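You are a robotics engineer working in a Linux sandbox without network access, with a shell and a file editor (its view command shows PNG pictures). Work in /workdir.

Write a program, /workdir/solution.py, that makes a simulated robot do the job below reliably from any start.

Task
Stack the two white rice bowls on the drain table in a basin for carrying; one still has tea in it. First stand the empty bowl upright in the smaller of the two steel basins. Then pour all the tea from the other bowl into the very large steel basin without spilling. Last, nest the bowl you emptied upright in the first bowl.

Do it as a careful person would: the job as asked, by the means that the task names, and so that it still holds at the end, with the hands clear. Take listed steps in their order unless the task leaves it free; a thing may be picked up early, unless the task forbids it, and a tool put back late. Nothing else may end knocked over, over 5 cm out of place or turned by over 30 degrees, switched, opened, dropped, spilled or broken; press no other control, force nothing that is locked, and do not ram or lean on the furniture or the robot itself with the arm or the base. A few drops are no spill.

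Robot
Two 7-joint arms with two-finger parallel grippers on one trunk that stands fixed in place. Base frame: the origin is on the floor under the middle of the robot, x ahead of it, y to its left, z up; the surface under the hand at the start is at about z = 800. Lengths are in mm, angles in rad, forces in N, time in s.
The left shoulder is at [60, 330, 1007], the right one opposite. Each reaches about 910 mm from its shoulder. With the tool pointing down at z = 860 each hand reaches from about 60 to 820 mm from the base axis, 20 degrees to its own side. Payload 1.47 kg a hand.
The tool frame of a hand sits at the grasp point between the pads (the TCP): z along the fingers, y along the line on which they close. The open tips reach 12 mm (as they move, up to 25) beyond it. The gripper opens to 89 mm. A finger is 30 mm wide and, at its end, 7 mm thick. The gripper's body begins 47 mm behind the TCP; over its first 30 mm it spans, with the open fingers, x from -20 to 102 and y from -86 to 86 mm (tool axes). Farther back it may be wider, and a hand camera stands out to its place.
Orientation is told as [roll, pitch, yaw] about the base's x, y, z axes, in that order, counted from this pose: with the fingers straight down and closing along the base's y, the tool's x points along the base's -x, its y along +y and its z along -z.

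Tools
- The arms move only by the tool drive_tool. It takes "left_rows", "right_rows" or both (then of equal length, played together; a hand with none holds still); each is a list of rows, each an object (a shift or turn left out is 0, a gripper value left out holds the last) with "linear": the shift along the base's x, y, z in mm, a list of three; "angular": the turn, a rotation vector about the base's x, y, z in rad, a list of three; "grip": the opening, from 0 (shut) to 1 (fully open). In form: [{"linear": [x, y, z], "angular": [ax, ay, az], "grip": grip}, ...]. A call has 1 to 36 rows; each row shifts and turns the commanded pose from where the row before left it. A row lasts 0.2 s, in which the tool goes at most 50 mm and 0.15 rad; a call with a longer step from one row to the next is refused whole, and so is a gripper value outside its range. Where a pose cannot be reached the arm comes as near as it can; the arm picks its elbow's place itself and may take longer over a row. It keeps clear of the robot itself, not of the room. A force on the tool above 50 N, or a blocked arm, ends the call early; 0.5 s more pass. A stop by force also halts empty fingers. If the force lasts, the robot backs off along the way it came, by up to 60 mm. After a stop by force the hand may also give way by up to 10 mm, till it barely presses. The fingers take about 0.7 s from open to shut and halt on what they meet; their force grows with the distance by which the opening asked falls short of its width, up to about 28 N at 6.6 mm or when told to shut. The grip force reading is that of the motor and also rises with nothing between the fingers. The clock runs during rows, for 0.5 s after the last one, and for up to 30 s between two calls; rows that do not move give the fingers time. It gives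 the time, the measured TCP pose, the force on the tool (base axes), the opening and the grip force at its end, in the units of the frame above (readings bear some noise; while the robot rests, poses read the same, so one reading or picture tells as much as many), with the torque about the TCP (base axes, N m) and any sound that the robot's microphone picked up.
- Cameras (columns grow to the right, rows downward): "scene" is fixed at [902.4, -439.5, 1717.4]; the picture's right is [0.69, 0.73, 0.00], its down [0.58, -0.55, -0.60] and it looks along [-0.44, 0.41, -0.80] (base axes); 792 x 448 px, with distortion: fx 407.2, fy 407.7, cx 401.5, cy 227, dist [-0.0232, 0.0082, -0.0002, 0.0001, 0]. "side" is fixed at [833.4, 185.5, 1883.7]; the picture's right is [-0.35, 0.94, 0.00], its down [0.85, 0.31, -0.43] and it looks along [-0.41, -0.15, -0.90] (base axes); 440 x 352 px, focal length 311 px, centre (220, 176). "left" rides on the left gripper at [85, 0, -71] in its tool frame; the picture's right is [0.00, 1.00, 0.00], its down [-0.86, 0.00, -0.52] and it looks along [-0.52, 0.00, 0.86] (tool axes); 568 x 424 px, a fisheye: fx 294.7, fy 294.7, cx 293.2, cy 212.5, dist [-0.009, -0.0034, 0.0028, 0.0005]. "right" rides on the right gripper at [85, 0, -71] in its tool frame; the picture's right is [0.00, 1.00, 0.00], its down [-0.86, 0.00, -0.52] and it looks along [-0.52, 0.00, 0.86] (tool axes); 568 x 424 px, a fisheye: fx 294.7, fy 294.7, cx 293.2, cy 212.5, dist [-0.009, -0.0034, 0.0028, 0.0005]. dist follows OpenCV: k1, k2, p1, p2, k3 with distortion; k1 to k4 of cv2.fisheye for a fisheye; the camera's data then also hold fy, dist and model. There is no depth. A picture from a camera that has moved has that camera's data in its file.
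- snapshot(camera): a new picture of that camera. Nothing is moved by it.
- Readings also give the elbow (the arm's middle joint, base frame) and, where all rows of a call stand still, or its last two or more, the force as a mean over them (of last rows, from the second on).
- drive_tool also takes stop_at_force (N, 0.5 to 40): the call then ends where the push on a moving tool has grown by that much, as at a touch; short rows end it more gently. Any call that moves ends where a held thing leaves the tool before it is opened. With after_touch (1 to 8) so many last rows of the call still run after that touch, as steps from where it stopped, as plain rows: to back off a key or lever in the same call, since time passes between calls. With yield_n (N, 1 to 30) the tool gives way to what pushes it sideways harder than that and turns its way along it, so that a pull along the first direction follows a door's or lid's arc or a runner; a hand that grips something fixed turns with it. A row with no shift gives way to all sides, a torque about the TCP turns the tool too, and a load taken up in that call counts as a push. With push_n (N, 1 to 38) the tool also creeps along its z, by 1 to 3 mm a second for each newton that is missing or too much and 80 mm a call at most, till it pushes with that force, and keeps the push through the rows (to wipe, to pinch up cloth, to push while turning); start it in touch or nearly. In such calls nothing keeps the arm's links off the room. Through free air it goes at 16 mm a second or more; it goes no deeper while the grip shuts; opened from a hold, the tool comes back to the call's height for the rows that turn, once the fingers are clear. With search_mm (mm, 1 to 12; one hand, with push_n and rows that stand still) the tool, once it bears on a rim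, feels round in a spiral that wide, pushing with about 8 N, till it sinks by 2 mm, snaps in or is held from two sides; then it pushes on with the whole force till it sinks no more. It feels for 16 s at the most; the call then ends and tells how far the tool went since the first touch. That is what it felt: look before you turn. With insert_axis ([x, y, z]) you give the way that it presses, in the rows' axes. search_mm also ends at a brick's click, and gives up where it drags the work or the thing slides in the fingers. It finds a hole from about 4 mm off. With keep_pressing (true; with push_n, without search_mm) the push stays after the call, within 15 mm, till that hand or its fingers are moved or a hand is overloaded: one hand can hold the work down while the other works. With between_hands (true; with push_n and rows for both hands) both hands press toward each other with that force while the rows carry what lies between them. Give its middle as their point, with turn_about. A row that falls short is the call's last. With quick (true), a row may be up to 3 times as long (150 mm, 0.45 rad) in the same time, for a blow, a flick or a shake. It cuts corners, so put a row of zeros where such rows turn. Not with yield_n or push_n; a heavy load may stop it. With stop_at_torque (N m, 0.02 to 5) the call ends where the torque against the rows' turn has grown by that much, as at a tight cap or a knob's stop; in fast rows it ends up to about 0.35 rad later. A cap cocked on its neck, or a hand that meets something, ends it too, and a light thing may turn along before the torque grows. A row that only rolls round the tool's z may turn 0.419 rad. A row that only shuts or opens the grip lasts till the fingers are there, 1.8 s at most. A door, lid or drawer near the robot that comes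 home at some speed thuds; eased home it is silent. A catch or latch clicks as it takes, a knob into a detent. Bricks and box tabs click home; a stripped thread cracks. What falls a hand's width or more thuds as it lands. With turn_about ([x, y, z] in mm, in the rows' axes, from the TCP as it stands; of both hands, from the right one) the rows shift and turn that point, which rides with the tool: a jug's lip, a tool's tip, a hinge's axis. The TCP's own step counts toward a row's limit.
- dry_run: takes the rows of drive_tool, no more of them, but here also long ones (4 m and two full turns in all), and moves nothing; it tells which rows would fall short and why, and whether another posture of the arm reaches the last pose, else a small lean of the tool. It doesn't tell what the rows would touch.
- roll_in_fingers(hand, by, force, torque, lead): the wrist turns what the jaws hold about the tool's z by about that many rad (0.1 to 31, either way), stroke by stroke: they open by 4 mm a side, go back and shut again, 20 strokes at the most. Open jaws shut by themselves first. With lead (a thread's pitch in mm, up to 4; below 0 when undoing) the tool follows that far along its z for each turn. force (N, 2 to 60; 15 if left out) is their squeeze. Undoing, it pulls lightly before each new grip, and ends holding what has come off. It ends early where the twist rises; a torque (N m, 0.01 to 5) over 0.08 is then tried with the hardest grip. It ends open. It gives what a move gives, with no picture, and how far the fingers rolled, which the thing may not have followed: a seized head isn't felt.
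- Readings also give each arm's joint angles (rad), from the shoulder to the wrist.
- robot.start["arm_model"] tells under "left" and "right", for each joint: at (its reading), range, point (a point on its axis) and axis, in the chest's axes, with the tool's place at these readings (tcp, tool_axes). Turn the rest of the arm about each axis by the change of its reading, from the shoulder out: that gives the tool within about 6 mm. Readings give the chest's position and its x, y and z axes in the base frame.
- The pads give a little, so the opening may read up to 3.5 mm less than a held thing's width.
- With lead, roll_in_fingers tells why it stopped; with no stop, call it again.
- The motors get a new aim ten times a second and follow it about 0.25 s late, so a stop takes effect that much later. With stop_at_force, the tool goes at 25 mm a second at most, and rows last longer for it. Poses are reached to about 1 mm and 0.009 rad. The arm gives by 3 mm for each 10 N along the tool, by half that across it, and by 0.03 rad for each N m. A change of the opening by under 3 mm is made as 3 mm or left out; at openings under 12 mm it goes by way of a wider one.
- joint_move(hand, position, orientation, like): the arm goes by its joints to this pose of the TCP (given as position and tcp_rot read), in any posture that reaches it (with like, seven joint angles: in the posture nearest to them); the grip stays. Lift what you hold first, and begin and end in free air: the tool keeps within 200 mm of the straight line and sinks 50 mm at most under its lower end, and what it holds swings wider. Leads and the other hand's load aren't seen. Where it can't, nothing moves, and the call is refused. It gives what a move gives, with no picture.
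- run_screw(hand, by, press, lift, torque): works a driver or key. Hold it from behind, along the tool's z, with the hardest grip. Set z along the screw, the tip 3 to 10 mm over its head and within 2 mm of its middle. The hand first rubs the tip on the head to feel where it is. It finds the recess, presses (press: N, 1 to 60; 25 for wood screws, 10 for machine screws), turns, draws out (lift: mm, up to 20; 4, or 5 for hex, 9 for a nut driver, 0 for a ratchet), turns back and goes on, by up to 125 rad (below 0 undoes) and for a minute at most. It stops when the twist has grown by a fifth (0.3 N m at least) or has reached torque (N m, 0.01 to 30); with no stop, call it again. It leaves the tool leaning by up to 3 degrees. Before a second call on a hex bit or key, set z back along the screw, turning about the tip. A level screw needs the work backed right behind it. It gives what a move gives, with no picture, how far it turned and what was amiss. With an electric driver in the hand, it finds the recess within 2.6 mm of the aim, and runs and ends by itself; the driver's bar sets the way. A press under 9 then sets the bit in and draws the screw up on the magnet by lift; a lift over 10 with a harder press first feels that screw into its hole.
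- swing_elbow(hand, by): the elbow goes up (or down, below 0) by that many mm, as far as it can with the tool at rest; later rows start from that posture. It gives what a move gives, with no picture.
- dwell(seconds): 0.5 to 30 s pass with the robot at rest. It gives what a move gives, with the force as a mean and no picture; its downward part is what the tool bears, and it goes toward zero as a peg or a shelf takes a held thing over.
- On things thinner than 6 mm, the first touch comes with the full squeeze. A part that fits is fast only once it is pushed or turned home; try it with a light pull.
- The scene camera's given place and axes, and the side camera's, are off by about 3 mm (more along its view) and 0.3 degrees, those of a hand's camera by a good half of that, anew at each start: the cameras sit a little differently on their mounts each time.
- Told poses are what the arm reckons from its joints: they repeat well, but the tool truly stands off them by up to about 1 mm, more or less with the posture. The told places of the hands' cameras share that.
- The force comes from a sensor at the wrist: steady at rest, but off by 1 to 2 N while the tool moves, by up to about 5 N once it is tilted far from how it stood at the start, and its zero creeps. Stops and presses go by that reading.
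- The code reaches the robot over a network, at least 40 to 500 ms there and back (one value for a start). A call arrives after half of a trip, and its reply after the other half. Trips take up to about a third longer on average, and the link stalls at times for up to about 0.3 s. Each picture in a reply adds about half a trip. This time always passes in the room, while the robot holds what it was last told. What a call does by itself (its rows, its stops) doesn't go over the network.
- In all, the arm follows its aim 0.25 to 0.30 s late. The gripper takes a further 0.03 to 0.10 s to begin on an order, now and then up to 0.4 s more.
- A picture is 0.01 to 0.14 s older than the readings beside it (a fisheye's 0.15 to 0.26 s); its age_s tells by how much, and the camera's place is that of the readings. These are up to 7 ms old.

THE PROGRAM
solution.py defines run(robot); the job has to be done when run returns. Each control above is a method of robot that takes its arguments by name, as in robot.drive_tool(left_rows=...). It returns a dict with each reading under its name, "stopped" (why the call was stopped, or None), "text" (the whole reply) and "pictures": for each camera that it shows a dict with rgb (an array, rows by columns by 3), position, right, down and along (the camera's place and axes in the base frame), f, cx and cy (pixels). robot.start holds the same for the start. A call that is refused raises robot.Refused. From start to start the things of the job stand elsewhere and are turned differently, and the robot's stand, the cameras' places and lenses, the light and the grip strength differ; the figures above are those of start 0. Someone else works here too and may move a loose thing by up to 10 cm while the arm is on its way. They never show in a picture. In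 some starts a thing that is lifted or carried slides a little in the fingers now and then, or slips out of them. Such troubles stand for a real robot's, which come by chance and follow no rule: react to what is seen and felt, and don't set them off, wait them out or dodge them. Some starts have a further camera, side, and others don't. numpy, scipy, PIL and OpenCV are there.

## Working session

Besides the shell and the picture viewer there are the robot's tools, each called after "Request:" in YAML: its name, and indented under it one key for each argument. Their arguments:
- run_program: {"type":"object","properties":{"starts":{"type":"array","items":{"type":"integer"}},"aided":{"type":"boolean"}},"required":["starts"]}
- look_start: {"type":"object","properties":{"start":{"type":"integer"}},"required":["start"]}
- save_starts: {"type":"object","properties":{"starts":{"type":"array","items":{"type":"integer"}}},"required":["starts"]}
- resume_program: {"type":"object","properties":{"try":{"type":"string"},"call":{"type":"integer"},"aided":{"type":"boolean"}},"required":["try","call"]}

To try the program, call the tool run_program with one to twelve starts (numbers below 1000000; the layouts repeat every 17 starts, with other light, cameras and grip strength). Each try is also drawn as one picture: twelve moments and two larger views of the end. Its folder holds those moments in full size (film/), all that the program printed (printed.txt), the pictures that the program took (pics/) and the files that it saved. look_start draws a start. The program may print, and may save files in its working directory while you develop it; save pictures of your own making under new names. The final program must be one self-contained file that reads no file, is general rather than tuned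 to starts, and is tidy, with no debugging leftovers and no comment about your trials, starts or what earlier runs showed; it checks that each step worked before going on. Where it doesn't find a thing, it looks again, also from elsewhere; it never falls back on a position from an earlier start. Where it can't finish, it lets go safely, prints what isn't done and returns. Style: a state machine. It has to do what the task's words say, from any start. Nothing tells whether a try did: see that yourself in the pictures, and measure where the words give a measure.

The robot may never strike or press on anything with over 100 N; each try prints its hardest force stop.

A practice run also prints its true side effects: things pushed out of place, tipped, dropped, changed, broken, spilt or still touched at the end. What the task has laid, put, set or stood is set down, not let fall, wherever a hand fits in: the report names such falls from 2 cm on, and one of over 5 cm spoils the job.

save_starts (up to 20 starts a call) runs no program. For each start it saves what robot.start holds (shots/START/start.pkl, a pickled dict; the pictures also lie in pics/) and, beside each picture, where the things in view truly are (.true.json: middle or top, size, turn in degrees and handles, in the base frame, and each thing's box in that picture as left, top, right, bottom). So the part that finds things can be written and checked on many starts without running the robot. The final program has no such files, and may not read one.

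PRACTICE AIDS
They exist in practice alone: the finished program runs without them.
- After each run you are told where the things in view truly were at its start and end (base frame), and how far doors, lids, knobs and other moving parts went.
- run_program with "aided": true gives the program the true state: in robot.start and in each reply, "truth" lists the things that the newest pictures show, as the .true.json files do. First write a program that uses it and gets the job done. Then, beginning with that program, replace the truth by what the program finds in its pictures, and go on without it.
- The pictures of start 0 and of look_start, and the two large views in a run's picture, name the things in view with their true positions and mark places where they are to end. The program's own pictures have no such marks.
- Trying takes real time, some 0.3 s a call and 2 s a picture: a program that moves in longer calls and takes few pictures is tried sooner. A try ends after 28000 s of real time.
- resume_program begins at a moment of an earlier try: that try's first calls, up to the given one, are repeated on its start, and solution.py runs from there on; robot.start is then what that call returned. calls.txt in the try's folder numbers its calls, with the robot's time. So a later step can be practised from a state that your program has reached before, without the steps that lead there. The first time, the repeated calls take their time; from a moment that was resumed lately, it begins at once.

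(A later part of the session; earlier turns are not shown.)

```bash
cd /workdir && cat src/d_body.py src/e_job.py
```

```text
# ---------------------------------------------------------------- the robot's controls

class Body:
    """Moves, grips and pictures, and the newest readings."""

    def __init__(self, robot):
        self.robot, self.reading = robot, robot.start
        self.fixed_cameras = [name for name in robot.start["pictures"] if name not in HANDS]
        self.camera_advance = dict.fromkeys(HANDS, 0.0)      # how far ahead of its told place a camera sits

    def tool(self, hand):
        axes = Rotation.from_euler("xyz", self.reading[f"{hand}_tcp_rot"]).as_matrix() @ FINGERS_DOWN
        return Pose(np.array(self.reading[f"{hand}_position"], float), axes)

    def joints(self, hand):
        return np.array(self.reading[f"{hand}_joint angles"], float)

    def opening(self, hand):
        return self.reading[f"{hand}_opening"]

    def _rows(self, hand, poses):
        return [{"linear": (b.at - a.at).tolist(), "angular": rotation_vector(b.axes @ a.axes.T).tolist()}
                for a, b in zip([self.tool(hand)] + poses, poses)]

    def _drive(self, hand, rows, **options):
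        try:
            self.reading = self.robot.drive_tool(**{f"{hand}_rows": rows}, **options)
        except self.robot.Refused as refusal:
            raise Trouble(f"a move was refused ({refusal})") from refusal
        return self.reading["stopped"]

    def reaches(self, hand, paths):
        rows = self._rows(hand, waypoints(paths, 150, 0.4))[:36]
        try:
            return "fall short" not in self.robot.dry_run(**{f"{hand}_rows": rows})["text"]
        except self.robot.Refused:
            return False

    def move(self, hand, path, speed, opening=None):
        """Go along a path, easing in and out; speed is the peak in mm/s, with 300 mm for a rad."""
        shift = speed * ROW_TIME / 1.5
        count = max(2, steps_for(path, shift, shift / 300))
        calls = math.ceil(count / 36)
        ramp = np.linspace(0, 1, math.ceil(count / calls) + 1)[1:]
        for call in range(calls):
            rows = self._rows(hand, [path((call + t * t * (3 - 2 * t)) / calls) for t in ramp])
            if opening is not None:
                rows[0]["grip"] = opening / FULL_OPENING
            stopped = self._drive(hand, rows)
            if stopped:
                raise Trouble(f"the {hand} hand was stopped ({stopped})")
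        goal, tool = path(1), self.tool(hand)
        if norm(goal.at - tool.at) > 10 or norm(rotation_vector(goal.axes @ tool.axes.T)) > 0.08:
            raise Trouble(f"the {hand} hand fell short of its goal")

    def feel(self, hand, goal, force):
        """Creep toward a pose until something is touched; tells whether something was."""
        path = line(self.tool(hand), goal)
        count = min(36, steps_for(path, 2.5, 0.02))
        rows = self._rows(hand, [path(t) for t in np.linspace(0, 1, count + 1)[1:]])
        return bool(self._drive(hand, rows, stop_at_force=force))

    def grip(self, hand, opening):
        self._drive(hand, [{"grip": opening / FULL_OPENING}, {}, {}])

    def wait(self, seconds):
        self.reading = self.robot.dwell(seconds=seconds)

    def view(self, camera, picture=None):
        """A camera's view, from a new picture unless one is given."""
        view = View(picture or self.robot.snapshot(camera=camera)["pictures"][camera],
                    self.camera_advance.get(camera, 0.0))
        if camera in HANDS:
            tool = self.tool(camera)
            for part in finger_parts(self.opening(camera)) + [box((-38, 38), (-58, 58), (-70, -47))]:
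                view.hide(tool.at + part @ tool.axes.T)
        return view

    def calibrate(self, hand, view, ring):
        """Correct the place of a hand's camera along its view, by a ring whose height is known."""
        fit = view.fit_ring(ring.centre, UP, ring.radius)
        if fit.support > 0.6:
            advance = self.camera_advance[hand] + (ring.centre[2] - fit.centre[2]) / view.axes[2, 2]
            self.camera_advance[hand] = float(np.clip(advance, -7, 7))



# ---------------------------------------------------------------- the job

class State(Enum):
    SURVEY = auto()       # find both basins and both bowls
    APPROACH = auto()     # choose a hand and a pinch, and hover over the bowl
    GRASP = auto()        # straddle the bowl's wall and shut the fingers
    LIFT = auto()
    TO_BIG = auto()       # carry the tea over the big basin
    POUR = auto()
    TO_SEAT = auto()      # carry the bowl over the small basin
    SET_DOWN = auto()
    SHORTEN = auto()      # pinch nearer the rim, where the finger doesn't keep the bowls apart
    SETTLE = auto()       # level the upper bowl and lower it the rest of the way
    INSPECT = auto()      # see that the bowl stands as it should
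    DEEPEN = auto()       # stand down a bowl that has slid in the fingers, and pinch it deeper
    RECOVER = auto()      # get clear after trouble and go on from what is seen
    STOP = auto()         # stand down what is held and park the hand, done or not


class Step(IntEnum):
    STAND, POUR, NEST, NONE = range(4)


class Job:
    STEP_WORDS = ("stand the empty bowl in the small basin", "pour the tea into the big basin",
                  "nest the emptied bowl in the first")
    SHAPES = {"big basin": BIG, "small basin": SMALL, "empty bowl": BOWL, "tea bowl": BOWL}
    MOST_TROUBLES, MOST_DEEPENINGS, MOST_LEVELLINGS, MOST_STATES = 7, 7, 2, 100
    MOST_POURS = 3                # what is still brown after so many is dregs

    def __init__(self, robot):
        self.robot, self.body = robot, Body(robot)
        self.arms = {hand: Arm(robot.start, hand) for hand in HANDS}
        self.things = {}          # name: the rim where it last stood
        self.step = Step.STAND
        self.spilt = False
        self.deepenings = self.levellings = self.pours = 0
        self.hand = None          # the hand at work
        self.parked = set()
        self.option = None        # the chosen way to do the present leg
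        self.hold = None          # the tool's pose in the frame of the bowl it holds

    def run(self):
        state, troubles = State.SURVEY, 0
        for _ in range(self.MOST_STATES):
            try:
                state = getattr(self, state.name.lower())()
            except Trouble as trouble:
                print(f"{state.name}: {trouble}")
                troubles += 1
                state = State.RECOVER if troubles <= self.MOST_TROUBLES else State.STOP
            if state is State.STOP:
                break
        self.stop()
        undone = [words for step, words in enumerate(self.STEP_WORDS)
                  if step >= self.step or (step == Step.POUR and self.spilt)]
        print("Not done: " + "; ".join(undone) + "." if undone else
              "Done: the tea is in the big basin and the bowls are stacked in the small one.")

    # ---- states

    def survey(self):
        views = [self.body.view(name, picture) for name, picture in self.robot.start["pictures"].items()]
        for place in SURVEY_PLACES:
            if self.find_all(views):
                return State.APPROACH
            hand = "left" if place[1] > 0 else "right"
            self.take_over(hand)
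            self.look_at(np.array(place))
            views = [self.body.view(name) for name in [hand] + self.body.fixed_cameras] + views[:2]
        if self.find_all(views):
            return State.APPROACH
        print("The two basins and the two bowls were not all found.")
        return State.STOP

    def approach(self):
        ring = self.things[self.bowl_name]
        depth = SHORT_PINCH if self.is_in_lower_bowl() else self.full_pinch
        choices = []
        for hand, arm in self.arms.items():
            obstacles = self.obstacles(hand)
            legs = [lambda tool, hold: arm.picks(tool, ring, depth, obstacles)] + self.legs_to_go(arm)
            switching = 0.0 if hand == self.hand else 0.1
            choices += [(cost + switching, hand, option) for cost, option
                        in arm.plan(self.body.joints(hand), self.body.tool(hand), legs, obstacles)]
        for _, hand, option in sorted(choices, key=lambda choice: choice[0]):
            self.take_over(hand)
            if gap(option.paths[0](0).at, self.tool.at) < 5 and self.body.reaches(hand, option.paths):
                self.option = option
                self.move(option.paths[0], FREE_SPEED, STRADDLE_OPENING)
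                return State.GRASP if self.locate(self.bowl_name) < 15 else State.APPROACH
        raise Trouble(f"no hand can take the {self.bowl_name} to where it has to go")

    def grasp(self):
        self.go_to(self.grasp_pose(48), CAREFUL_SPEED)
        if self.locate(self.bowl_name) > 7:
            self.go_to(shifted(self.tool, UP * 60), CAREFUL_SPEED)
            return State.APPROACH
        if not self.pinch_at(self.grasp_pose(0), self.option.hold):
            raise Trouble("the fingers did not shut on the bowl's wall")
        return State.SETTLE if self.is_in_lower_bowl() else State.LIFT

    def lift(self):
        self.carry(lifting(self.held_bowl))
        return self.next_with_bowl()

    def to_big(self):
        self.option = self.set_out(self.hand, self.legs_to_go(self.arm), self.carry_speed)
        moved = self.locate("big basin")
        if self.has_slid():
            return State.DEEPEN
        return State.POUR if moved < 15 else State.TO_BIG

    def pour(self):
        def tipping(begin, end):
            return part_of(pouring(self.things["big basin"].centre, self.option.azimuth), begin, end)

        self.carry(line(self.held_bowl, tipping(0, 1)(0)))
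        if self.locate("big basin") > 15:
            self.rise()
            return State.TO_BIG
        for begin, end in ((0.0, 0.3), (0.3, 0.6), (0.6, 1.0)):
            self.carry(line(self.held_bowl, tipping(begin, end)(0)), POUR_SPEED, least=2)
            self.carry(tipping(begin, end), POUR_SPEED)
            self.look()
            if self.has_slid(SLID_FAR):
                break
        else:
            self.body.wait(2.5)
        self.carry(tipping(end, 0), CARRY_SPEED)
        view = self.look()
        if end == 1.0:
            self.pours += 1
            if not holds_tea([view], self.held_rim) or self.pours >= self.MOST_POURS:
                self.step = Step.NEST
        self.rise()
        return self.next_with_bowl()

    def to_seat(self):
        self.option = self.set_out(self.hand, self.legs_to_go(self.arm), self.carry_speed)
        return State.SET_DOWN if self.locate(self.seat_name) < 15 else State.TO_SEAT

    def set_down(self):
        aside = -heading(self.option.azimuth) * self.finger_room
        self.carry(line(self.held_bowl, bowl_pose(self.seat() + aside + UP * 48, self.option.azimuth)))
        if self.locate(self.seat_name) > 8:
            self.rise()
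            return State.TO_SEAT
        if self.step is Step.NEST and self.pinch_depth > SHORT_PINCH + 2:
            # Leaning like this, the bowl rests in the lower one while the outer finger stays above its rim.
            self.lower(self.seat(), lean=(self.pinch_depth - NEST_RISE) / BOWL.radius)
            return State.SHORTEN
        self.lower(self.seat() + aside)
        self.let_go()
        return State.INSPECT

    def shorten(self):
        if self.pinch_again(SHORT_PINCH):
            return State.SETTLE
        self.let_go()
        return State.INSPECT

    def settle(self):
        self.go_to(shifted(self.tool, UP * 6), CAREFUL_SPEED)
        self.lower(np.r_[self.held_bowl.at[:2], self.seat()[2]])
        self.let_go()
        return State.INSPECT

    def inspect(self):
        self.locate("small basin")
        self.locate(self.bowl_name)
        if not self.is_seated():
            raise Trouble(f"the {self.bowl_name} does not stand as it should")
        leans = tilt_of(self.things[self.bowl_name].normal) > LEVEL
        if leans and self.step is Step.NEST and self.levellings < self.MOST_LEVELLINGS:
            print("The upper bowl leans a little; seating it anew.")
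            self.levellings += 1
            return State.APPROACH
        self.step = Step(self.step + 1)
        return State.STOP if self.step is Step.NONE else State.APPROACH

    def deepen(self):
        print(f"The {self.bowl_name} has slid in the fingers; taking it anew.")
        self.deepenings += 1
        self.stand_aside()
        if not self.pinch_again(self.full_pinch):
            raise Trouble("the fingers did not shut on the bowl's wall")
        return State.LIFT

    def recover(self):
        if len(self.things) < len(self.SHAPES):
            return State.SURVEY
        if self.hold is not None:
            self.rise()
            self.draw_in()
            if self.best_way(self.hand, self.legs_to_go(self.arm)):
                return self.next_with_bowl()
            self.stand_aside()
        if self.hand is None:
            self.take_over("left" if self.things[self.bowl_name].centre[1] > 0 else "right")
        self.get_clear()
        self.search()
        return State.INSPECT if self.step is not Step.POUR and self.is_seated() else State.APPROACH

    def stop(self):
        try:
            if self.hold is not None:
                self.rise()
                self.stand_aside()
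            if self.hand:
                self.get_clear()
                self.park(self.hand)
        except Trouble as trouble:
            print(f"While stopping: {trouble}")

    # ---- what is known

    @property
    def bowl_name(self):
        return "empty bowl" if self.step is Step.STAND else "tea bowl"

    @property
    def seat_name(self):
        return "small basin" if self.step is Step.STAND else "empty bowl"

    @property
    def carry_speed(self):
        return TEA_SPEED if self.step is Step.POUR else CARRY_SPEED

    @property
    def full_pinch(self):
        return PLAIN_PINCH if self.step is Step.STAND else DEEP_PINCH

    @property
    def finger_room(self):
        return ROOM_IN_SMALL if self.step is Step.STAND else 0.0

    @property
    def arm(self):
        return self.arms[self.hand]

    @property
    def tool(self):
        return self.body.tool(self.hand)

    @property
    def held_bowl(self):
        return compose(self.tool, inverse(self.hold))

    @property
    def held_rim(self):
        bowl = self.held_bowl
        return Ring(bowl.at, bowl.axes[:, 2], BOWL.radius, 1.0)

    @property
    def pinch_depth(self):
        """How far the fingertips reach down the held bowl's wall."""
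        return -(self.hold.at + self.hold.axes[:, 2] * FINGER_TIP)[2] / math.cos(WALL_LEAN)

    def has_slid(self, least_depth=SLID):
        return self.pinch_depth < least_depth and self.deepenings < self.MOST_DEEPENINGS

    def is_over(self, name, place):
        return gap(place, self.things[name].centre) < self.things[name].radius - 30

    def is_in_lower_bowl(self):
        return self.step is Step.NEST and self.is_over("small basin", self.things["tea bowl"].centre)

    def seat(self):
        """Where the middle of the present bowl's rim is to end."""
        below = self.things[self.seat_name].centre
        return np.r_[below[:2], RIM_IN_BASIN + (0.0 if self.step is Step.STAND else NEST_RISE)]

    def is_seated(self):
        ring, basin = self.things[self.bowl_name], self.things["small basin"]
        return (gap(ring.centre, basin.centre) < 28 and abs(ring.centre[2] - self.seat()[2]) < 8
                and tilt_of(ring.normal) < UPRIGHT and ring.support > 0.7)

    def grasp_pose(self, distance):
        ring = self.things[self.bowl_name]
        bowl = bowl_pose(ring.centre, self.option.azimuth, ring.normal)
        return compose(backed_off(bowl, distance), self.option.hold)

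    def obstacles(self, hand):
        """The other things, the trunk, and the columns that the arms stand on."""
        things = [Obstacle(ring.centre, ring.radius + 1) for name, ring in self.things.items()
                  if name != self.bowl_name]
        columns = [Obstacle(arm.shoulder, 70) if name == hand else Obstacle(arm.shoulder + UP * 150, 110)
                   for name, arm in self.arms.items()]
        return things + columns + [Obstacle(np.array(self.robot.start["chest position"]) + UP * 1000, 50)]

    def next_with_bowl(self):
        self.look()
        far_to_go_with_tea = self.step is Step.POUR and not self.is_over("big basin", self.held_bowl.at)
        if self.has_slid(SLID_WITH_TEA if far_to_go_with_tea else SLID):
            return State.DEEPEN
        return State.TO_BIG if self.step is Step.POUR else State.TO_SEAT

    # ---- seeing

    def find_all(self, views):
        found = {}
        for name in ("big basin", "small basin"):
            shape = self.SHAPES[name]
            rings = find_rings(views, shape.radius, TABLE_Z + shape.height, WORK_AREA, found.values(), 1)
            if not rings or rings[0].support < 0.45:
                return False
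            found[name] = rings[0]
        for ring in find_rings(views, BOWL.radius, RIM_ON_DRAIN, WORK_AREA, list(found.values())):
            if ring.support > 0.45:
                found.setdefault("tea bowl" if holds_tea(views, ring) else "empty bowl", ring)
        if len(found) == len(self.SHAPES):
            self.things = found
        return bool(self.things)

    def look(self):
        """The working hand's view. A held bowl's seat in the fingers is measured in it."""
        view = self.body.view(self.hand)
        if self.hold is not None:
            rim = find_held_bowl(view, self.tool, self.hold)
            if rim.support > 0.3:
                outward = align(rim.normal, UP) @ (self.tool.at + self.tool.axes[:, 2] * PAD - rim.centre)
                self.hold = compose(inverse(bowl_pose(rim.centre, azimuth_of(outward), rim.normal)), self.tool)
        return view

    def locate(self, name):
        """Find a thing anew, if need be with more cameras and from higher up; tells how far it has moved."""
        before = self.things[name]
        for attempt in range(5):
            if attempt > 1:
                self.look_at(before.centre + heading(2.1 * attempt) * 60, 120 + 60 * attempt)
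            views = [self.look()]
            if self.hold is not None:
                rim = self.held_rim
                views[0].hide(np.vstack([circle(rim.centre + rim.normal * height, rim.normal, radius, 24)
                                         for radius, height in BOWL_PROFILE]))
            if attempt:
                views += [self.body.view(camera) for camera in self.body.fixed_cameras]
            ring = (self.recognise(name, views, around(before.centre, 10), [before.centre[2]])
                    or self.recognise(name, views, around(before.centre, 150), [before.centre[2]]))
            if ring:
                self.things[name] = ring
                if abs(ring.centre[2] - RIM_ON_DRAIN) < 0.01:
                    self.body.calibrate(self.hand, views[0], ring)
                return math.inf if attempt > 1 else gap(ring.centre, before.centre)
        raise Trouble(f"the {name} is not to be seen")

    def search(self):
        """Find the present bowl wherever it may have come to stand, and see whether it has lost its tea.

        The fixed cameras only tell where to look; the hand's camera has to see the bowl from close by."""
        name = self.bowl_name
        place = self.things[name].centre
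        heights = {RIM_ON_DRAIN, RIM_IN_BASIN, self.seat()[2]}
        for attempt in range(6):
            self.look_at(place, 200 + 20 * attempt)
            views = [self.look()] + [self.body.view(camera) for camera in self.body.fixed_cameras]
            for basin in ("big basin", "small basin"):
                known = self.things[basin]
                self.things[basin] = self.recognise(basin, views, around(known.centre, 130), [known.centre[2]]) or known
            ring = self.recognise(name, views[:1], around(place, 100), heights)
            if ring:
                self.things[name] = ring
                if self.step is Step.POUR and not holds_tea(views, ring) and not self.is_over("big basin", ring.centre):
                    self.spilt = True
                return
            guess = self.recognise(name, views, WORK_AREA, heights)
            aside = self.things[name].centre + heading(2.1 * attempt) * 100
            place = guess.centre if guess and gap(guess.centre, place) > 20 else aside
        raise Trouble(f"the {name} is not to be seen")

    def recognise(self, name, views, area, heights):
        """The rim of a thing within an area, or None. The first view is the working hand's."""
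        shape = self.SHAPES[name]
        avoid = [self.things["big basin"]] if shape is SMALL else []
        if name == self.bowl_name == "empty bowl":
            avoid = [self.things["tea bowl"]]
        rings = [ring for height in heights for ring in find_rings(views, shape.radius, height, area, avoid)]
        if shape is BIG:
            rings += [Ring(np.r_[floor.centre[:2], TABLE_Z + BIG.height], UP, BIG.radius, floor.support)
                      for floor in find_rings(views, BIG_FLOOR.radius, TABLE_Z + BIG_FLOOR.height, area)]
        if name == self.bowl_name:
            rings = [refined(views[0], ring) for ring in rings if ring.support > 0.3]
            if self.is_in_lower_bowl() and not any(ring.support > 0.8 for ring in rings):
                rings.append(find_leaning_bowl(views[0], self.things[name].centre, steeply=True))
        if shape is BOWL:
            rings = [ring for ring in rings if self.may_be(name, views, ring)]
        return max((ring for ring in rings if ring.support > 0.5), key=likelihood, default=None)

    def may_be(self, name, views, ring):
        """Tell the two bowls from each other, and from the floor of the small basin."""
        rise = ring.centre[2] - RIM_IN_BASIN if self.is_over("small basin", ring.centre) else math.inf
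        if name == "empty bowl":
            return rise > -15 and not holds_tea(views, ring)
        return rise > 0.65 * NEST_RISE

    # ---- moving

    def move(self, path, speed, opening=None, hand=None):
        hand = hand or self.hand
        self.parked.discard(hand)
        try:
            self.body.move(hand, path, speed, opening)
        finally:
            self.check_hold()

    def check_hold(self):
        if self.hold is not None and self.body.opening(self.hand) < THINNEST_WALL:
            self.things[self.bowl_name] = self.held_rim._replace(normal=UP)
            self.hold = None
            raise Trouble(f"the {self.bowl_name} slipped out of the fingers")

    def go_to(self, pose, speed, opening=None):
        self.move(line(self.tool, pose), speed, opening)

    def carry(self, path, speed=CAREFUL_SPEED, least=0):
        """Take the held bowl along a path, unless that moves its rim by less than least."""
        a, b = path(0), path(1)
        if norm(b.at - a.at) + BOWL.radius * norm(b.axes[:, 2] - a.axes[:, 2]) >= least:
            self.move(carrying(path, self.hold), speed)

    def rise(self):
        bowl = self.held_bowl
        azimuth = azimuth_of(align(bowl.axes[:, 2], UP) @ bowl.axes[:, 0])
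        self.carry(line(bowl, bowl_pose(np.r_[bowl.at[:2], CARRY_Z], azimuth)), least=2)

    def draw_in(self):
        """Bring an arm that is stretched far out nearer its shoulder, where it turns more freely."""
        shoulder = self.arm.shoulder
        excess = min(gap(self.tool.at, shoulder) - 600, 120)
        if excess > 10:
            self.go_to(shifted(self.tool, heading(azimuth_of(shoulder - self.tool.at)) * excess), TEA_SPEED)

    def pinch_at(self, goal, hold):
        """Slide the open fingers over the bowl's wall to a pose and shut them; tells whether they hold it."""
        for _ in range(2):
            if not self.body.feel(self.hand, goal, 4.0):
                break
        if norm(goal.at - self.tool.at) > 8:
            raise Trouble("the fingers met something before they straddled the bowl's wall")
        bowl = compose(goal, inverse(hold))
        self.body.grip(self.hand, 0)
        if THINNEST_WALL < self.body.opening(self.hand) < THICKEST_WALL:
            self.hold = compose(inverse(bowl), self.tool)
        return self.hold is not None

    def pinch_again(self, depth):
        """Shift the pinch along the wall of a bowl that is borne; tells whether the fingers hold it again."""
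        bowl = self.held_bowl
        hold = compose(backed_off(Pose(np.zeros(3), np.eye(3)), self.pinch_depth - depth), self.hold)
        self.hold = None
        self.body.grip(self.hand, STRADDLE_OPENING)
        return self.pinch_at(compose(bowl, hold), hold)

    def lower(self, seat, lean=0.0):
        """Lower the held bowl until it touches down; it may lean away from the hand."""
        outward = heading(self.option.azimuth)
        normal = UP * math.cos(lean) - outward * math.sin(lean)
        seated = bowl_pose(seat + outward * NEST_RISE * lean, self.option.azimuth, normal)
        highest = shifted(seated, UP * (self.pinch_depth + 7))
        self.carry(line(self.held_bowl, highest))
        goal = compose(shifted(seated, -UP * 10), self.hold)
        for _ in range(3):
            touched = self.body.feel(self.hand, goal, 2.5)
            self.check_hold()
            if touched and self.held_bowl.at[2] < highest.at[2] - 1:
                self.things[self.bowl_name] = Ring(seat, UP, BOWL.radius, 1.0)
                return
        raise Trouble("the bowl did not touch down at the height of its seat")

    def stand_aside(self):
        """Stand the held bowl in the big basin if it is over that, else where it stood before."""
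        place, room = self.things[self.bowl_name].centre, 0.0
        if self.step is not Step.STAND and self.is_over("big basin", self.held_bowl.at):
            place, room = np.r_[self.things["big basin"].centre[:2], RIM_IN_BASIN], ROOM_IN_BIG
        missing = UP * max(self.full_pinch - self.pinch_depth, 0)
        legs = [lambda tool, hold: self.arm.settings(tool, self.hold, place - missing, room)]
        self.option = self.set_out(self.hand, legs, self.carry_speed)
        self.lower(place - heading(self.option.azimuth) * room)

    def let_go(self):
        """Open the fingers a little and draw them back along the wall."""
        self.hold = None
        self.go_to(shifted(self.tool, UP * 1.5), CAREFUL_SPEED, max(RELEASE_OPENING, self.body.opening(self.hand)))
        back = backed_off(bowl_pose(np.zeros(3), self.option.azimuth), 1).at
        self.go_to(shifted(self.tool, back * 40), 35)
        self.go_to(shifted(self.tool, back * (HOVER - 40)), CARRY_SPEED)

    def legs_to_go(self, arm):
        """The legs of the present bowl's trip that follow its lifting."""
        legs = [lambda tool, hold: arm.settings(tool, hold or self.hold, self.seat(), self.finger_room)]
        if self.step is Step.POUR:
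            legs.insert(0, lambda tool, hold: arm.pours(tool, hold or self.hold, self.things["big basin"].centre))
        return legs

    def best_way(self, hand, legs):
        """The best option for the first of some legs that the robot itself agrees it can reach, or None."""
        plans = self.arms[hand].plan(self.body.joints(hand), self.body.tool(hand), legs, self.obstacles(hand))
        return next((option for _, option in plans if self.body.reaches(hand, option.paths)), None)

    def set_out(self, hand, legs, speed, opening=None):
        """Go along the first path of the best way to do some legs; gives that way."""
        option = self.best_way(hand, legs)
        if option is None:
            raise Trouble(f"the {hand} hand finds no way to go on")
        self.move(option.paths[0], speed, opening, hand)
        return option

    def look_at(self, place, height=280):
        """Bring the working hand's camera over a place; a held bowl stays level."""
        if self.hold is None:
            legs = [lambda tool, hold: self.arm.lookouts(tool, place, height)]
            self.set_out(self.hand, legs, FREE_SPEED, FULL_OPENING)
        else:
            self.carry(line(self.held_bowl, Pose(np.r_[place[:2], CARRY_Z + height / 4], self.held_bowl.axes)))

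    def park(self, hand):
        if hand not in self.parked:
            self.set_out(hand, [lambda tool, hold: self.arms[hand].parkings(tool)], FREE_SPEED)
            self.parked.add(hand)

    def take_over(self, hand):
        """Make this the working hand, with the other one out of its way."""
        if self.hand not in (None, hand):
            self.get_clear()
        self.park("left" if hand == "right" else "right")
        self.hand = hand

    def get_clear(self):
        """Take the working hand up and away from the things."""
        if self.hold is not None or self.tool.at[2] < CARRY_Z - 50:
            self.let_go()
        self.draw_in()


def run(robot):
    Job(robot).run()
```

```bash
cd /workdir && cat src/b_vision.py; ls runs/024_start41; cat runs/024_start41/printed.txt | head -60; cat dev/tail.py; sed -n '/EXPERIMENT/,$p' runs/024_start41/solution.py | head -80
```

```text
# ---------------------------------------------------------------- vision

def tangents_of(curves):
    tangents = np.roll(curves, -1, 1) - np.roll(curves, 1, 1)
    return tangents / (np.linalg.norm(tangents, axis=2, keepdims=True) + 1e-9)


class View:
    """One picture with its camera, its thin edges, and the part of it that the hand hides."""

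    def __init__(self, picture, advance=0.0):
        self.rgb = np.asarray(picture["rgb"])
        self.axes = np.array([picture["right"], picture["down"], picture["along"]], float)
        self.origin = picture["position"] + self.axes[2] * advance
        self.focal = np.array([picture["f"], picture.get("fy", picture["f"])], float)
        self.middle = np.array([picture["cx"], picture["cy"]], float)
        self.fisheye = picture.get("model") == "fisheye"
        self.dist = np.array(picture.get("dist", np.zeros(5)), float)
        self.hidden = np.zeros(self.rgb.shape[:2], np.uint8)
        self._find_edges()

    def _find_edges(self):
        smooth = cv2.GaussianBlur(np.sqrt(self.rgb.astype(np.float32) + 4), (0, 0), 0.8)
        smooth -= 0.7 * cv2.GaussianBlur(smooth, (0, 0), 2.4)
        gx, gy = cv2.Scharr(smooth, cv2.CV_32F, 1, 0), cv2.Scharr(smooth, cv2.CV_32F, 0, 1)
        tensor = cv2.GaussianBlur(np.dstack([(gx * gx - gy * gy).sum(2), 2 * (gx * gy).sum(2)]), (0, 0), 0.7)
        size = np.sqrt(np.hypot(tensor[..., 0], tensor[..., 1]))
        angle = np.arctan2(tensor[..., 1], tensor[..., 0]) / 2
        nx, ny = np.cos(angle), np.sin(angle)
        rows, cols = np.indices(size.shape, dtype=np.float32)
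        ahead = cv2.remap(size, cols + nx, rows + ny, cv2.INTER_LINEAR)
        behind = cv2.remap(size, cols - nx, rows - ny, cv2.INTER_LINEAR)
        grain = 2 * np.median(size) + 1e-3
        crest = (size > ahead) & (size >= behind) & (size > 0.6 * grain)
        crest[:3] = crest[-3:] = crest[:, :3] = crest[:, -3:] = False
        size, ahead, behind = size[crest], ahead[crest], behind[crest]
        self.edge_normals = np.c_[nx[crest], ny[crest]]
        offset = 0.5 * (ahead - behind) / (2 * size - ahead - behind + 1e-9)
        self.edges = np.c_[cols[crest], rows[crest]] + self.edge_normals * offset[:, None]
        self.edge_weights = size ** 2 / (size ** 2 + grain ** 2)
        self.tree = spatial.cKDTree(self.edges)

    def _fisheye_gain(self, angle):
        return 1 + sum(k * angle ** (2 * n + 2) for n, k in enumerate(self.dist))

    def project(self, points):
        x, y, z = np.moveaxis((points - self.origin) @ self.axes.T, -1, 0)
        if self.fisheye:
            off_axis = np.hypot(x, y) + 1e-9
            angle = np.arctan2(off_axis, z)
            scale = angle * self._fisheye_gain(np.minimum(angle, 1.4)) / off_axis
            a, b = x * scale, y * scale
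        else:
            k1, k2, p1, p2, k3 = self.dist
            a, b = x / np.maximum(z, 1), y / np.maximum(z, 1)
            r2 = np.minimum(a * a + b * b, 2.5)
            scale = 1 + r2 * (k1 + r2 * (k2 + r2 * k3))
            a, b = (a * scale + 2 * p1 * a * b + p2 * (r2 + 2 * a * a),
                    b * scale + 2 * p2 * a * b + p1 * (r2 + 2 * b * b))
        return np.stack([a, b], -1) * self.focal + self.middle

    def rays(self, pixels):
        flat = (pixels - self.middle) / self.focal
        if self.fisheye:
            angle = radius = np.linalg.norm(flat, axis=1) + 1e-9
            for _ in range(5):
                angle = radius / self._fisheye_gain(angle)
            rays = np.c_[flat * (np.sin(angle) / radius)[:, None], np.cos(angle)]
        else:
            rays = np.c_[cv2.undistortPoints(flat[:, None], np.eye(3), self.dist)[:, 0], np.ones(len(flat))]
        return rays @ self.axes

    def at_height(self, point, height):
        """The point at a height that looks the same as this one."""
        ray = point - self.origin
        return np.r_[self.origin[:2] + ray[:2] * (height - self.origin[2]) / ray[2], height]

    def index(self, pixels):
        """Row and column indices of pixels, kept within the picture."""
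        height, width = self.hidden.shape
        whole = np.rint(pixels).astype(int)
        return np.clip(whole[..., 1], 0, height - 1), np.clip(whole[..., 0], 0, width - 1)

    def shows(self, pixels):
        inside = np.all((pixels > 3) & (pixels < np.array(self.hidden.shape[::-1]) - 4), axis=-1)
        return inside & (self.hidden[self.index(pixels)] == 0)

    def hide(self, points):
        """Disregard what lies behind the hull of these points."""
        hull = cv2.convexHull(np.rint(self.project(points)).astype(np.int32))
        cv2.fillConvexPoly(self.hidden, hull, 1)
        cv2.polylines(self.hidden, [hull], True, 1, 5)

    def ring_votes(self, radius, height, xs, ys):
        """For each place of a grid: how much of a level ring around it is drawn by edges."""
        cell = xs[1] - xs[0]
        used = self.shows(self.edges)
        along = self.edge_normals[used] @ [[0, 0.5], [-0.5, 0]]
        first, second = self.rays(self.edges[used] - along), self.rays(self.edges[used] + along)
        downward = (first[:, 2] < -0.15) & (second[:, 2] < -0.15)
        first, second = (((ray[:, 0] + 1j * ray[:, 1]) * (height - self.origin[2]) / ray[:, 2]
                          + complex(*self.origin[:2])) for ray in (first[downward], second[downward]))
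        stroke = second - first
        weights = self.edge_weights[used][downward] * np.minimum(abs(stroke), 8) / cell
        border = int(radius / cell) + 4
        shape = (len(ys) + 2 * border, len(xs) + 2 * border)
        places = (first + stroke * np.array([[1], [3], [5]]) / 6 - complex(xs[0], ys[0])) / cell
        rows, cols = np.rint(places.imag).astype(int) + border, np.rint(places.real).astype(int) + border
        inside = (rows >= 0) & (rows < shape[0]) & (cols >= 0) & (cols < shape[1])
        steps = np.arange(-border, border + 1) * cell
        offsets = steps + 1j * steps[:, None]
        ring = np.exp(-0.5 * ((abs(offsets) - radius) / 1.5) ** 2) * cell / (2 * math.pi * radius)
        votes = 0
        for order, share in ((2, 0.32), (4, 0.26), (6, 0.22)):     # harmonics of the edge's direction
            field = np.zeros(shape, complex)
            values = np.tile(weights * (1j * stroke / abs(stroke)) ** order / 3, (3, 1))
            np.add.at(field, (rows[inside], cols[inside]), values[inside])
            kernel = ring * np.exp(-1j * order * np.angle(offsets))
            votes = votes + share * signal.fftconvolve(field, kernel, "valid").real
        return votes

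    def match(self, curves, gate):
        """For closed curves (curve, point, pixel): their normals, and the offsets and weights of the edges on them."""
        pixels = curves.reshape(-1, 2)
        normals = tangents_of(curves).reshape(-1, 2) @ [[0, 1], [-1, 0]]
        distances, near = self.tree.query(pixels, 10)
        offsets = np.einsum("ijk,ik->ij", self.edges[near] - pixels[:, None], normals)
        agreement = np.einsum("ijk,ik->ij", self.edge_normals[near], normals) ** 2
        weights = (self.edge_weights[near] * agreement ** 12 * np.exp(-0.5 * (offsets / gate) ** 2)
                   * (distances < abs(offsets) + 1.5) * self.shows(pixels)[:, None])
        best = np.arange(len(pixels)), weights.argmax(1)
        return normals, offsets[best], weights[best]

    def fit_ring(self, centre, normal, radius, may_tip=False, edges=RIM_EDGES[:1], misfit=lambda centre, normal: 0.0):
        """Shift a ring, and perhaps tip it, until it fits the edges near it and its misfit is small.

        Its support is the share of its visible part that lies on edges."""
        def moved(step):
            step = np.r_[step, np.zeros(5 - len(step))]
            return centre + step[:3], align(UP, normal) @ rotation_matrix([*step[3:] / radius, 0]) @ UP

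        def curves_of(step):
            middle, axis = moved(step)
            return self.project(np.array([circle(middle + axis * rise, axis, radius - inset, 120)
                                          for inset, rise in edges]))

        def measures(step, normals):
            return np.r_[(curves_of(step).reshape(-1, 2) * normals).sum(1), misfit(*moved(step))]

        step = np.zeros(5 if may_tip else 3)
        for gate in (2.5, 2.5, 1.8, 1.8, 1.2, 1.2, 0.9, 0.9):
            normals, offsets, weights = self.match(curves_of(step), gate)
            now = measures(step, normals)
            slopes = np.array([measures(step + unit, normals) - now for unit in np.eye(len(step))])
            weighted = slopes * np.r_[weights, 1]
            step = step + np.linalg.solve(weighted @ slopes.T + 0.3 * np.eye(len(step)),
                                          weighted @ np.r_[offsets, -now[-1]])
        curves = curves_of(step)
        weights = self.match(curves, 0.9)[2]
        seen = max(self.shows(curves).sum(), 0.45 * len(weights))
        return Ring(*moved(step), radius, float(weights.sum() / seen))

    def ring_scores(self, rings):
        """How well each of many closed curves (curve, point, xyz) lies on edges, roughly."""
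        blank = np.ones(self.hidden.shape, bool)
        numbers = np.zeros(self.hidden.shape, int)
        strong = np.flatnonzero(self.edge_weights > 0.5)
        blank[self.index(self.edges[strong])], numbers[self.index(self.edges[strong])] = False, strong
        distances, nearest = ndimage.distance_transform_edt(blank, return_indices=True)
        pixels = self.project(rings)
        at = self.index(pixels)
        across = (self.edge_normals[numbers[tuple(nearest)][at]] * tangents_of(pixels)).sum(2)
        return (np.exp(-0.5 * (distances[at] / 2.5) ** 2) * (1 - across ** 2) ** 12 * self.shows(pixels)).mean(1)

    def brownness(self, ring):
        """How much redder a bowl's bottom looks than its wall; None where that is out of sight."""
        def tint(points):
            rays = self.origin - points
            exits = points + rays * (((ring.centre - points) @ ring.normal) / (rays @ ring.normal))[:, None]
            pixels = self.project(points)
            pixels = pixels[self.shows(pixels) & (np.linalg.norm(exits - ring.centre, axis=1) < 55)]
            colours = self.rgb[self.index(pixels)].astype(float) + 3
            return np.log(colours[:, 0] / colours[:, 2])

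        bottom = tint(np.vstack([circle(ring.centre - ring.normal * depth, ring.normal, radius, 24)
                                 for depth in (32, 40) for radius in (6, 14, 22)]))
        wall = tint(circle(ring.centre - ring.normal * 7, ring.normal, 53, 60))
        if len(bottom) < 15 or len(wall) < 10:
            return None
        return float(np.percentile(bottom, 70) - np.median(wall))


def find_rings(views, radius, height, area, avoid=(), most=3):
    """Level rings in an area, the likeliest first, none centred within the rings to avoid."""
    xs, ys = (np.arange(low, high, 2.0) for low, high in area)
    middle = np.array([xs.mean(), ys.mean(), height])
    errors = [3 + 0.01 * norm(view.origin - middle) for view in views]
    maps = [view.ring_votes(radius, height, xs, ys) for view in views]
    fused = sum(np.maximum(ndimage.maximum_filter(votes, int(0.7 * error) | 1), 0)
                for votes, error in zip(maps, errors))
    for ring in avoid:
        fused[np.hypot(xs - ring.centre[0], ys[:, None] - ring.centre[1]) < ring.radius + 20] = -1
    rings = []
    for _ in range(most):
        row, col = np.unravel_index(fused.argmax(), fused.shape)
        if fused[row, col] < 0.1 * len(views):
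            break
        distances = np.hypot(xs - xs[col], ys[:, None] - ys[row])
        fits = []
        for view, votes, error in zip(views, maps, errors):
            i, j = np.unravel_index(np.where(distances < error, votes, -1).argmax(), votes.shape)
            fits.append(view.fit_ring(np.array([xs[j], ys[i], height]), UP, radius))
        weights = np.array([(fit.support ** 2 / error) ** 2 + 1e-12 for fit, error in zip(fits, errors)])
        centres = [view.at_height(fit.centre, height) for view, fit in zip(views, fits)]
        centre = weights @ np.array(centres) / weights.sum()
        rings.append(Ring(centre, UP, radius, float(np.mean(sorted(fit.support for fit in fits)[-2:]))))
        fused[distances < radius] = -1
    return rings


def around(place, reach):
    return [(value - reach, value + reach) for value in place[:2]]


def holds_tea(views, ring):
    values = [value for value in (view.brownness(ring) for view in views) if value is not None]
    return bool(values) and float(np.mean(values)) > 0.35


def best_rim(view, centres, normals, rating, edges=RIM_EDGES[:1], **options):
    """The bowl's rim that fits best, from many guesses at its centre and normal."""
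    across = np.cross(normals, [0.6, 0.8, 0.0])
    across /= np.linalg.norm(across, axis=1)[:, None]
    outward = circle(np.zeros(3), UP, 1, 36)[:, :2] @ np.stack([across, np.cross(normals, across)], 1)
    scores = sum(view.ring_scores((centres + normals * rise)[:, None] + outward * (BOWL.radius - inset))
                 for inset, rise in edges)
    return max((view.fit_ring(centres[i], normals[i], BOWL.radius, True, edges, **options)
                for i in np.argsort(-scores)[:8]), key=rating)


def likelihood(ring):
    """Of two standing rims that look alike, the more level one is the likelier."""
    return ring.support - 0.12 * math.sqrt(tilt_of(ring.normal))


def disc(radius, step, hole=0.0):
    """The points of a level grid that lie within a radius, but not within a hole in the middle."""
    values = np.arange(-int(radius / step), int(radius / step) + 1) * step
    points = box(values, values, (0,))
    distances = np.linalg.norm(points, axis=1)
    return points[(distances >= hole) & (distances <= radius)]


def find_leaning_bowl(view, centre, steeply=False):
    """The rim of a bowl that stands near a place and leans a little, or steeply."""
    normals = (disc(0.7, 0.07, 0.3) if steeply else disc(0.33, 0.07)) + UP
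    normals /= np.linalg.norm(normals, axis=1)[:, None]
    centres = np.array([view.at_height(centre + shift, centre[2] + rise)
                        for shift in disc(17.0 if steeply else 9.0, 2.0) for rise in (-6, 0, 6, 12)])
    return best_rim(view, np.repeat(centres, len(normals), 0), np.tile(normals, (len(centres), 1)), likelihood)


def refined(view, ring):
    """A standing bowl's rim with its true lean and height, if a near view shows them."""
    level, leaning = view.fit_ring(ring.centre, UP, BOWL.radius), find_leaning_bowl(view, ring.centre)
    fit = leaning if leaning.support > 0.7 and likelihood(leaning) > level.support + 0.03 else level
    if fit.support < 0.5:
        return ring
    if tilt_of(fit.normal) > LEVEL:
        return fit
    if abs(fit.centre[2] - RIM_ON_DRAIN) < 14:
        return Ring(view.at_height(fit.centre, RIM_ON_DRAIN), UP, BOWL.radius, fit.support)
    return fit._replace(normal=UP)


def find_held_bowl(view, tool, hold):
    """The rim of the bowl between the fingers, which may have slid out or swung since it was pinched."""
    def off_the_pads(centre, normal):
        across = tool.axes[:, 1]
        return abs((centre - tool.at) @ across) / norm(np.cross(across, normal)) - PINCH_RADIUS

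    bowl = inverse(hold)
    pad = np.array([0.0, 0.0, PAD])
    centres, normals = [], []
    for swing, droop, slide in box(np.arange(-0.6, 0.61, 0.03), np.arange(-0.3, 0.31, 0.025), np.arange(-8, 21, 2)):
        axes = turn((0, 1, 0), swing) @ turn((1, 0, 0), droop)
        centres.append(pad + axes @ (bowl.at - pad + UP * slide))
        normals.append(axes @ bowl.axes[:, 2])
    return best_rim(view, tool.at + centres @ tool.axes.T, normals @ tool.axes.T,
                    lambda fit: fit.support, RIM_EDGES, misfit=off_the_pads)

calls.txt
film
film.png
log.pkl
pics
printed.txt
solution.py
trace.txt
APPROACH: no hand can take the tea bowl to where it has to go | APPROACH: no hand can take the tea bowl to where it has to go | APPROACH: no hand can take the tea bowl to where it has to go | APPROACH: no hand can take the tea bowl to where it has to go | APPROACH: no hand can take the tea bowl to where it has to go | APPROACH: no hand can take the tea bowl to where it has to go | APPROACH: no hand can take the tea bowl to where it has to go | APPROACH: no hand can take the tea bowl to where it has to go | Not done: pour the tea into the big basin; nest the emptied bowl in the first.


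# ======== practice-only logging ========
import pickle as _pk, traceback as _tb
np.set_printoptions(precision=1, suppress=True, linewidth=200)
_job = []
def _tr(rep):
    return ' '.join('%s%s/%s' % (t['name'][0], [int(v) for v in t['centre']], t['tilt']) for t in rep.get('truth', []) if t['name'] in ('white rice bowl', 'steel basin', 'big steel basin'))
class _Spy:
    def __init__(s, r): s.r = r; s.start = r.start; s.Refused = r.Refused; s.log = []; s.truth = _tr(r.start); s.n = 0
    def __getattr__(s, name):
        def call(**kw):
            rep = getattr(s.r, name)(**kw); s.n += 1
            j = _job[0]
            if name == 'snapshot':
                s.log.append(dict(n=s.n, cam=kw['camera'], pic=rep['pictures'][kw['camera']], truth=rep.get('truth'), reading={k: v for k, v in j.body.reading.items() if k not in ('pictures', 'truth', 'text')}, hold=None if j.hold is None else tuple(j.hold), steps=int(j.step)))
                t = _tr(rep)
                if t != s.truth and t: print('      #%d true' % s.n, t); s.truth = t
            elif name == 'dry_run':
                if 'fall short' in rep['text']: print('      #%d dry:' % s.n, rep['text'][:200])
            else:
                h = 'left' if 'left_rows' in kw else 'right' if 'right_rows' in kw else j.hand
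                extra = [l[:150] for l in rep['text'].split('\n') if not l.startswith(('left', 'right', 'chest', 'time_s'))]
                if extra or 'stop_at_force' in kw or VERBOSE: print('      #%d' % s.n, name, h, rep['time_s'], rep[h + '_position'], 'F', rep[h + '_wrist_force'], 'op', rep[h + '_opening'], extra)
            return rep
        return call
VERBOSE = False
_states = []
def _dump(j):
    L = lambda t: None if t is None else [np.asarray(x).tolist() for x in t]
    return dict(things={k: L(v) for k, v in j.things.items()}, steps_done=int(j.step), hand=j.hand, parked=list(j.parked), hold=L(j.hold),
                option=None if j.option is None else (L(j.option.hold), j.option.azimuth), advance=dict(j.body.camera_advance))
def _load(j, d):
    P = lambda t: None if t is None else Pose(np.array(t[0]), np.array(t[1]))
    j.things = {k: Ring(np.array(v[0]), np.array(v[1]), v[2], v[3]) for k, v in d['things'].items()}
    j.step, j.hand, j.parked, j.hold = Step(d['steps_done']), d['hand'], set(d['parked']), P(d['hold'])
    j.option = d['option'] and Option(P(d['option'][0]), d['option'][1], [], 0); j.body.camera_advance = d['advance']
    j.body.fixed_cameras = d.get('fixed', ['scene'])
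def _wrap(name, show):
    f = getattr(Job, name)
    def g(self, *a, **k):
        if show is None:
            print('%s t=%.0f #%d %s' % (name.upper(), self.body.reading['time_s'], self.robot.n, self.hand)); _states.append((self.robot.n, name, _dump(self))); return f(self, *a, **k)
        r = f(self, *a, **k); show(self, a, r); return r
    setattr(Job, name, g)
for _s in State:
    _wrap(_s.name.lower(), None)
def _ring(r): return 'None' if r is None else '%s tilt %.1f s%.2f' % (r.centre, math.degrees(tilt_of(r.normal)), r.support)
_wrap('recognise', lambda j, a, r: print('    saw', a[0], len(a[1]), _ring(r)))
_wrap('find_all', lambda j, a, r: print('    all', r, '; '.join(k + ' ' + _ring(v) for k, v in j.things.items())))
_cal = Body.calibrate
def _cal2(s, hand, view, ring):
    _cal(s, hand, view, ring); print('    advance %.1f' % s.camera_advance[hand])
Body.calibrate = _cal2
def _depth(j):
    T = [t for t in j.robot.log[-1]['truth'] or [] if t['name'] == 'white rice bowl']
    if not T: return None
    b = j.held_bowl; c = min((np.array(t['centre']) for t in T), key=lambda c: norm(c - b.at + 25 * b.axes[:, 2]))
    return round(float((c + 25.5 * b.axes[:, 2] - j.tool.at - j.tool.axes[:, 2] * FINGER_TIP) @ b.axes[:, 2]), 1)
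def _hold(j, a, r):
    if j.hold is not None:
        h = j.hold; tip = h.at + h.axes[:, 2] * FINGER_TIP; n = h.axes[2]
        print('    held tip', tip, 'swing %.1f wall %.1f' % (math.degrees(math.asin(n[0])), math.degrees(math.atan2(abs(n[1]), -n[2]))), 'mid', j.held_rim.centre - 25.5 * j.held_rim.normal, 'tilt %.1f' % math.degrees(tilt_of(j.held_rim.normal)), 's%.2f' % _sup[0], 'op', j.body.opening(j.hand), 'truedepth', _depth(j))
_wrap('look', _hold)
_sup = [0]; _fhb = find_held_bowl
def find_held_bowl(*a):
    r = _fhb(*a); _sup[0] = r.support; return r
def run(robot):
    import sys, io
    out = sys.stdout; sys.stdout = buf = io.StringIO()
    spy = _Spy(robot); job = Job(spy); _job[:] = [job]
    print('true', spy.truth)
    try: EXPERIMENT(job) if 'EXPERIMENT' in globals() else job.run()
    except Exception: _tb.print_exc(); print(_tb.format_exc())
    _pk.dump(dict(log=spy.log, start=robot.start, states=_states), open('log.pkl', 'wb'))
    sys.stdout = out; text = buf.getvalue(); open('trace.txt', 'w').write(text)
    print(' | '.join(l[:110] for l in text.split('\n') if l and not l.startswith((' ', 'true')) and ' t=' not in l))
    try: EXPERIMENT(job) if 'EXPERIMENT' in globals() else job.run()
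    except Exception: _tb.print_exc(); print(_tb.format_exc())
    _pk.dump(dict(log=spy.log, start=robot.start, states=_states), open('log.pkl', 'wb'))
    sys.stdout = out; text = buf.getvalue(); open('trace.txt', 'w').write(text)
    print(' | '.join(l[:110] for l in text.split('\n') if l and not l.startswith((' ', 'true')) and ' t=' not in l))

def EXPERIMENT(job):
    rng = np.random.default_rng(int(job.robot.start['left_position'][0] * 10))
    job.robot.start['pictures'].pop('side', None); job.body.fixed_cameras = ['scene']
    find_all, n = job.find_all, [0]
    def fa(views):
        n[0] += 1
        return False if n[0] <= 2 else find_all(views)
    job.find_all = fa
    def off(name):
        r = job.things[name]; job.things[name] = r._replace(centre=r.centre + heading(rng.uniform(0, 6.28)) * 95); print('    FAKE', name, job.things[name].centre)
    done = set()
    def once(state, cond, act):
        f = getattr(job, state)
        def g():
            key = (state, int(job.step), act)
            if cond() and key not in done:
                done.add(key); r = act()
                if r: return r
            return f()
        setattr(job, state, g)
    once('approach', lambda: job.step is Step.POUR, lambda: off('tea bowl'))
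    once('to_big', lambda: True, lambda: off('big basin'))
    once('to_seat', lambda: True, lambda: off(job.seat_name))
    once('to_big', lambda: True, lambda: State.DEEPEN)
    once('to_seat', lambda: job.step is Step.NEST, lambda: State.DEEPEN)
    job.run()
```

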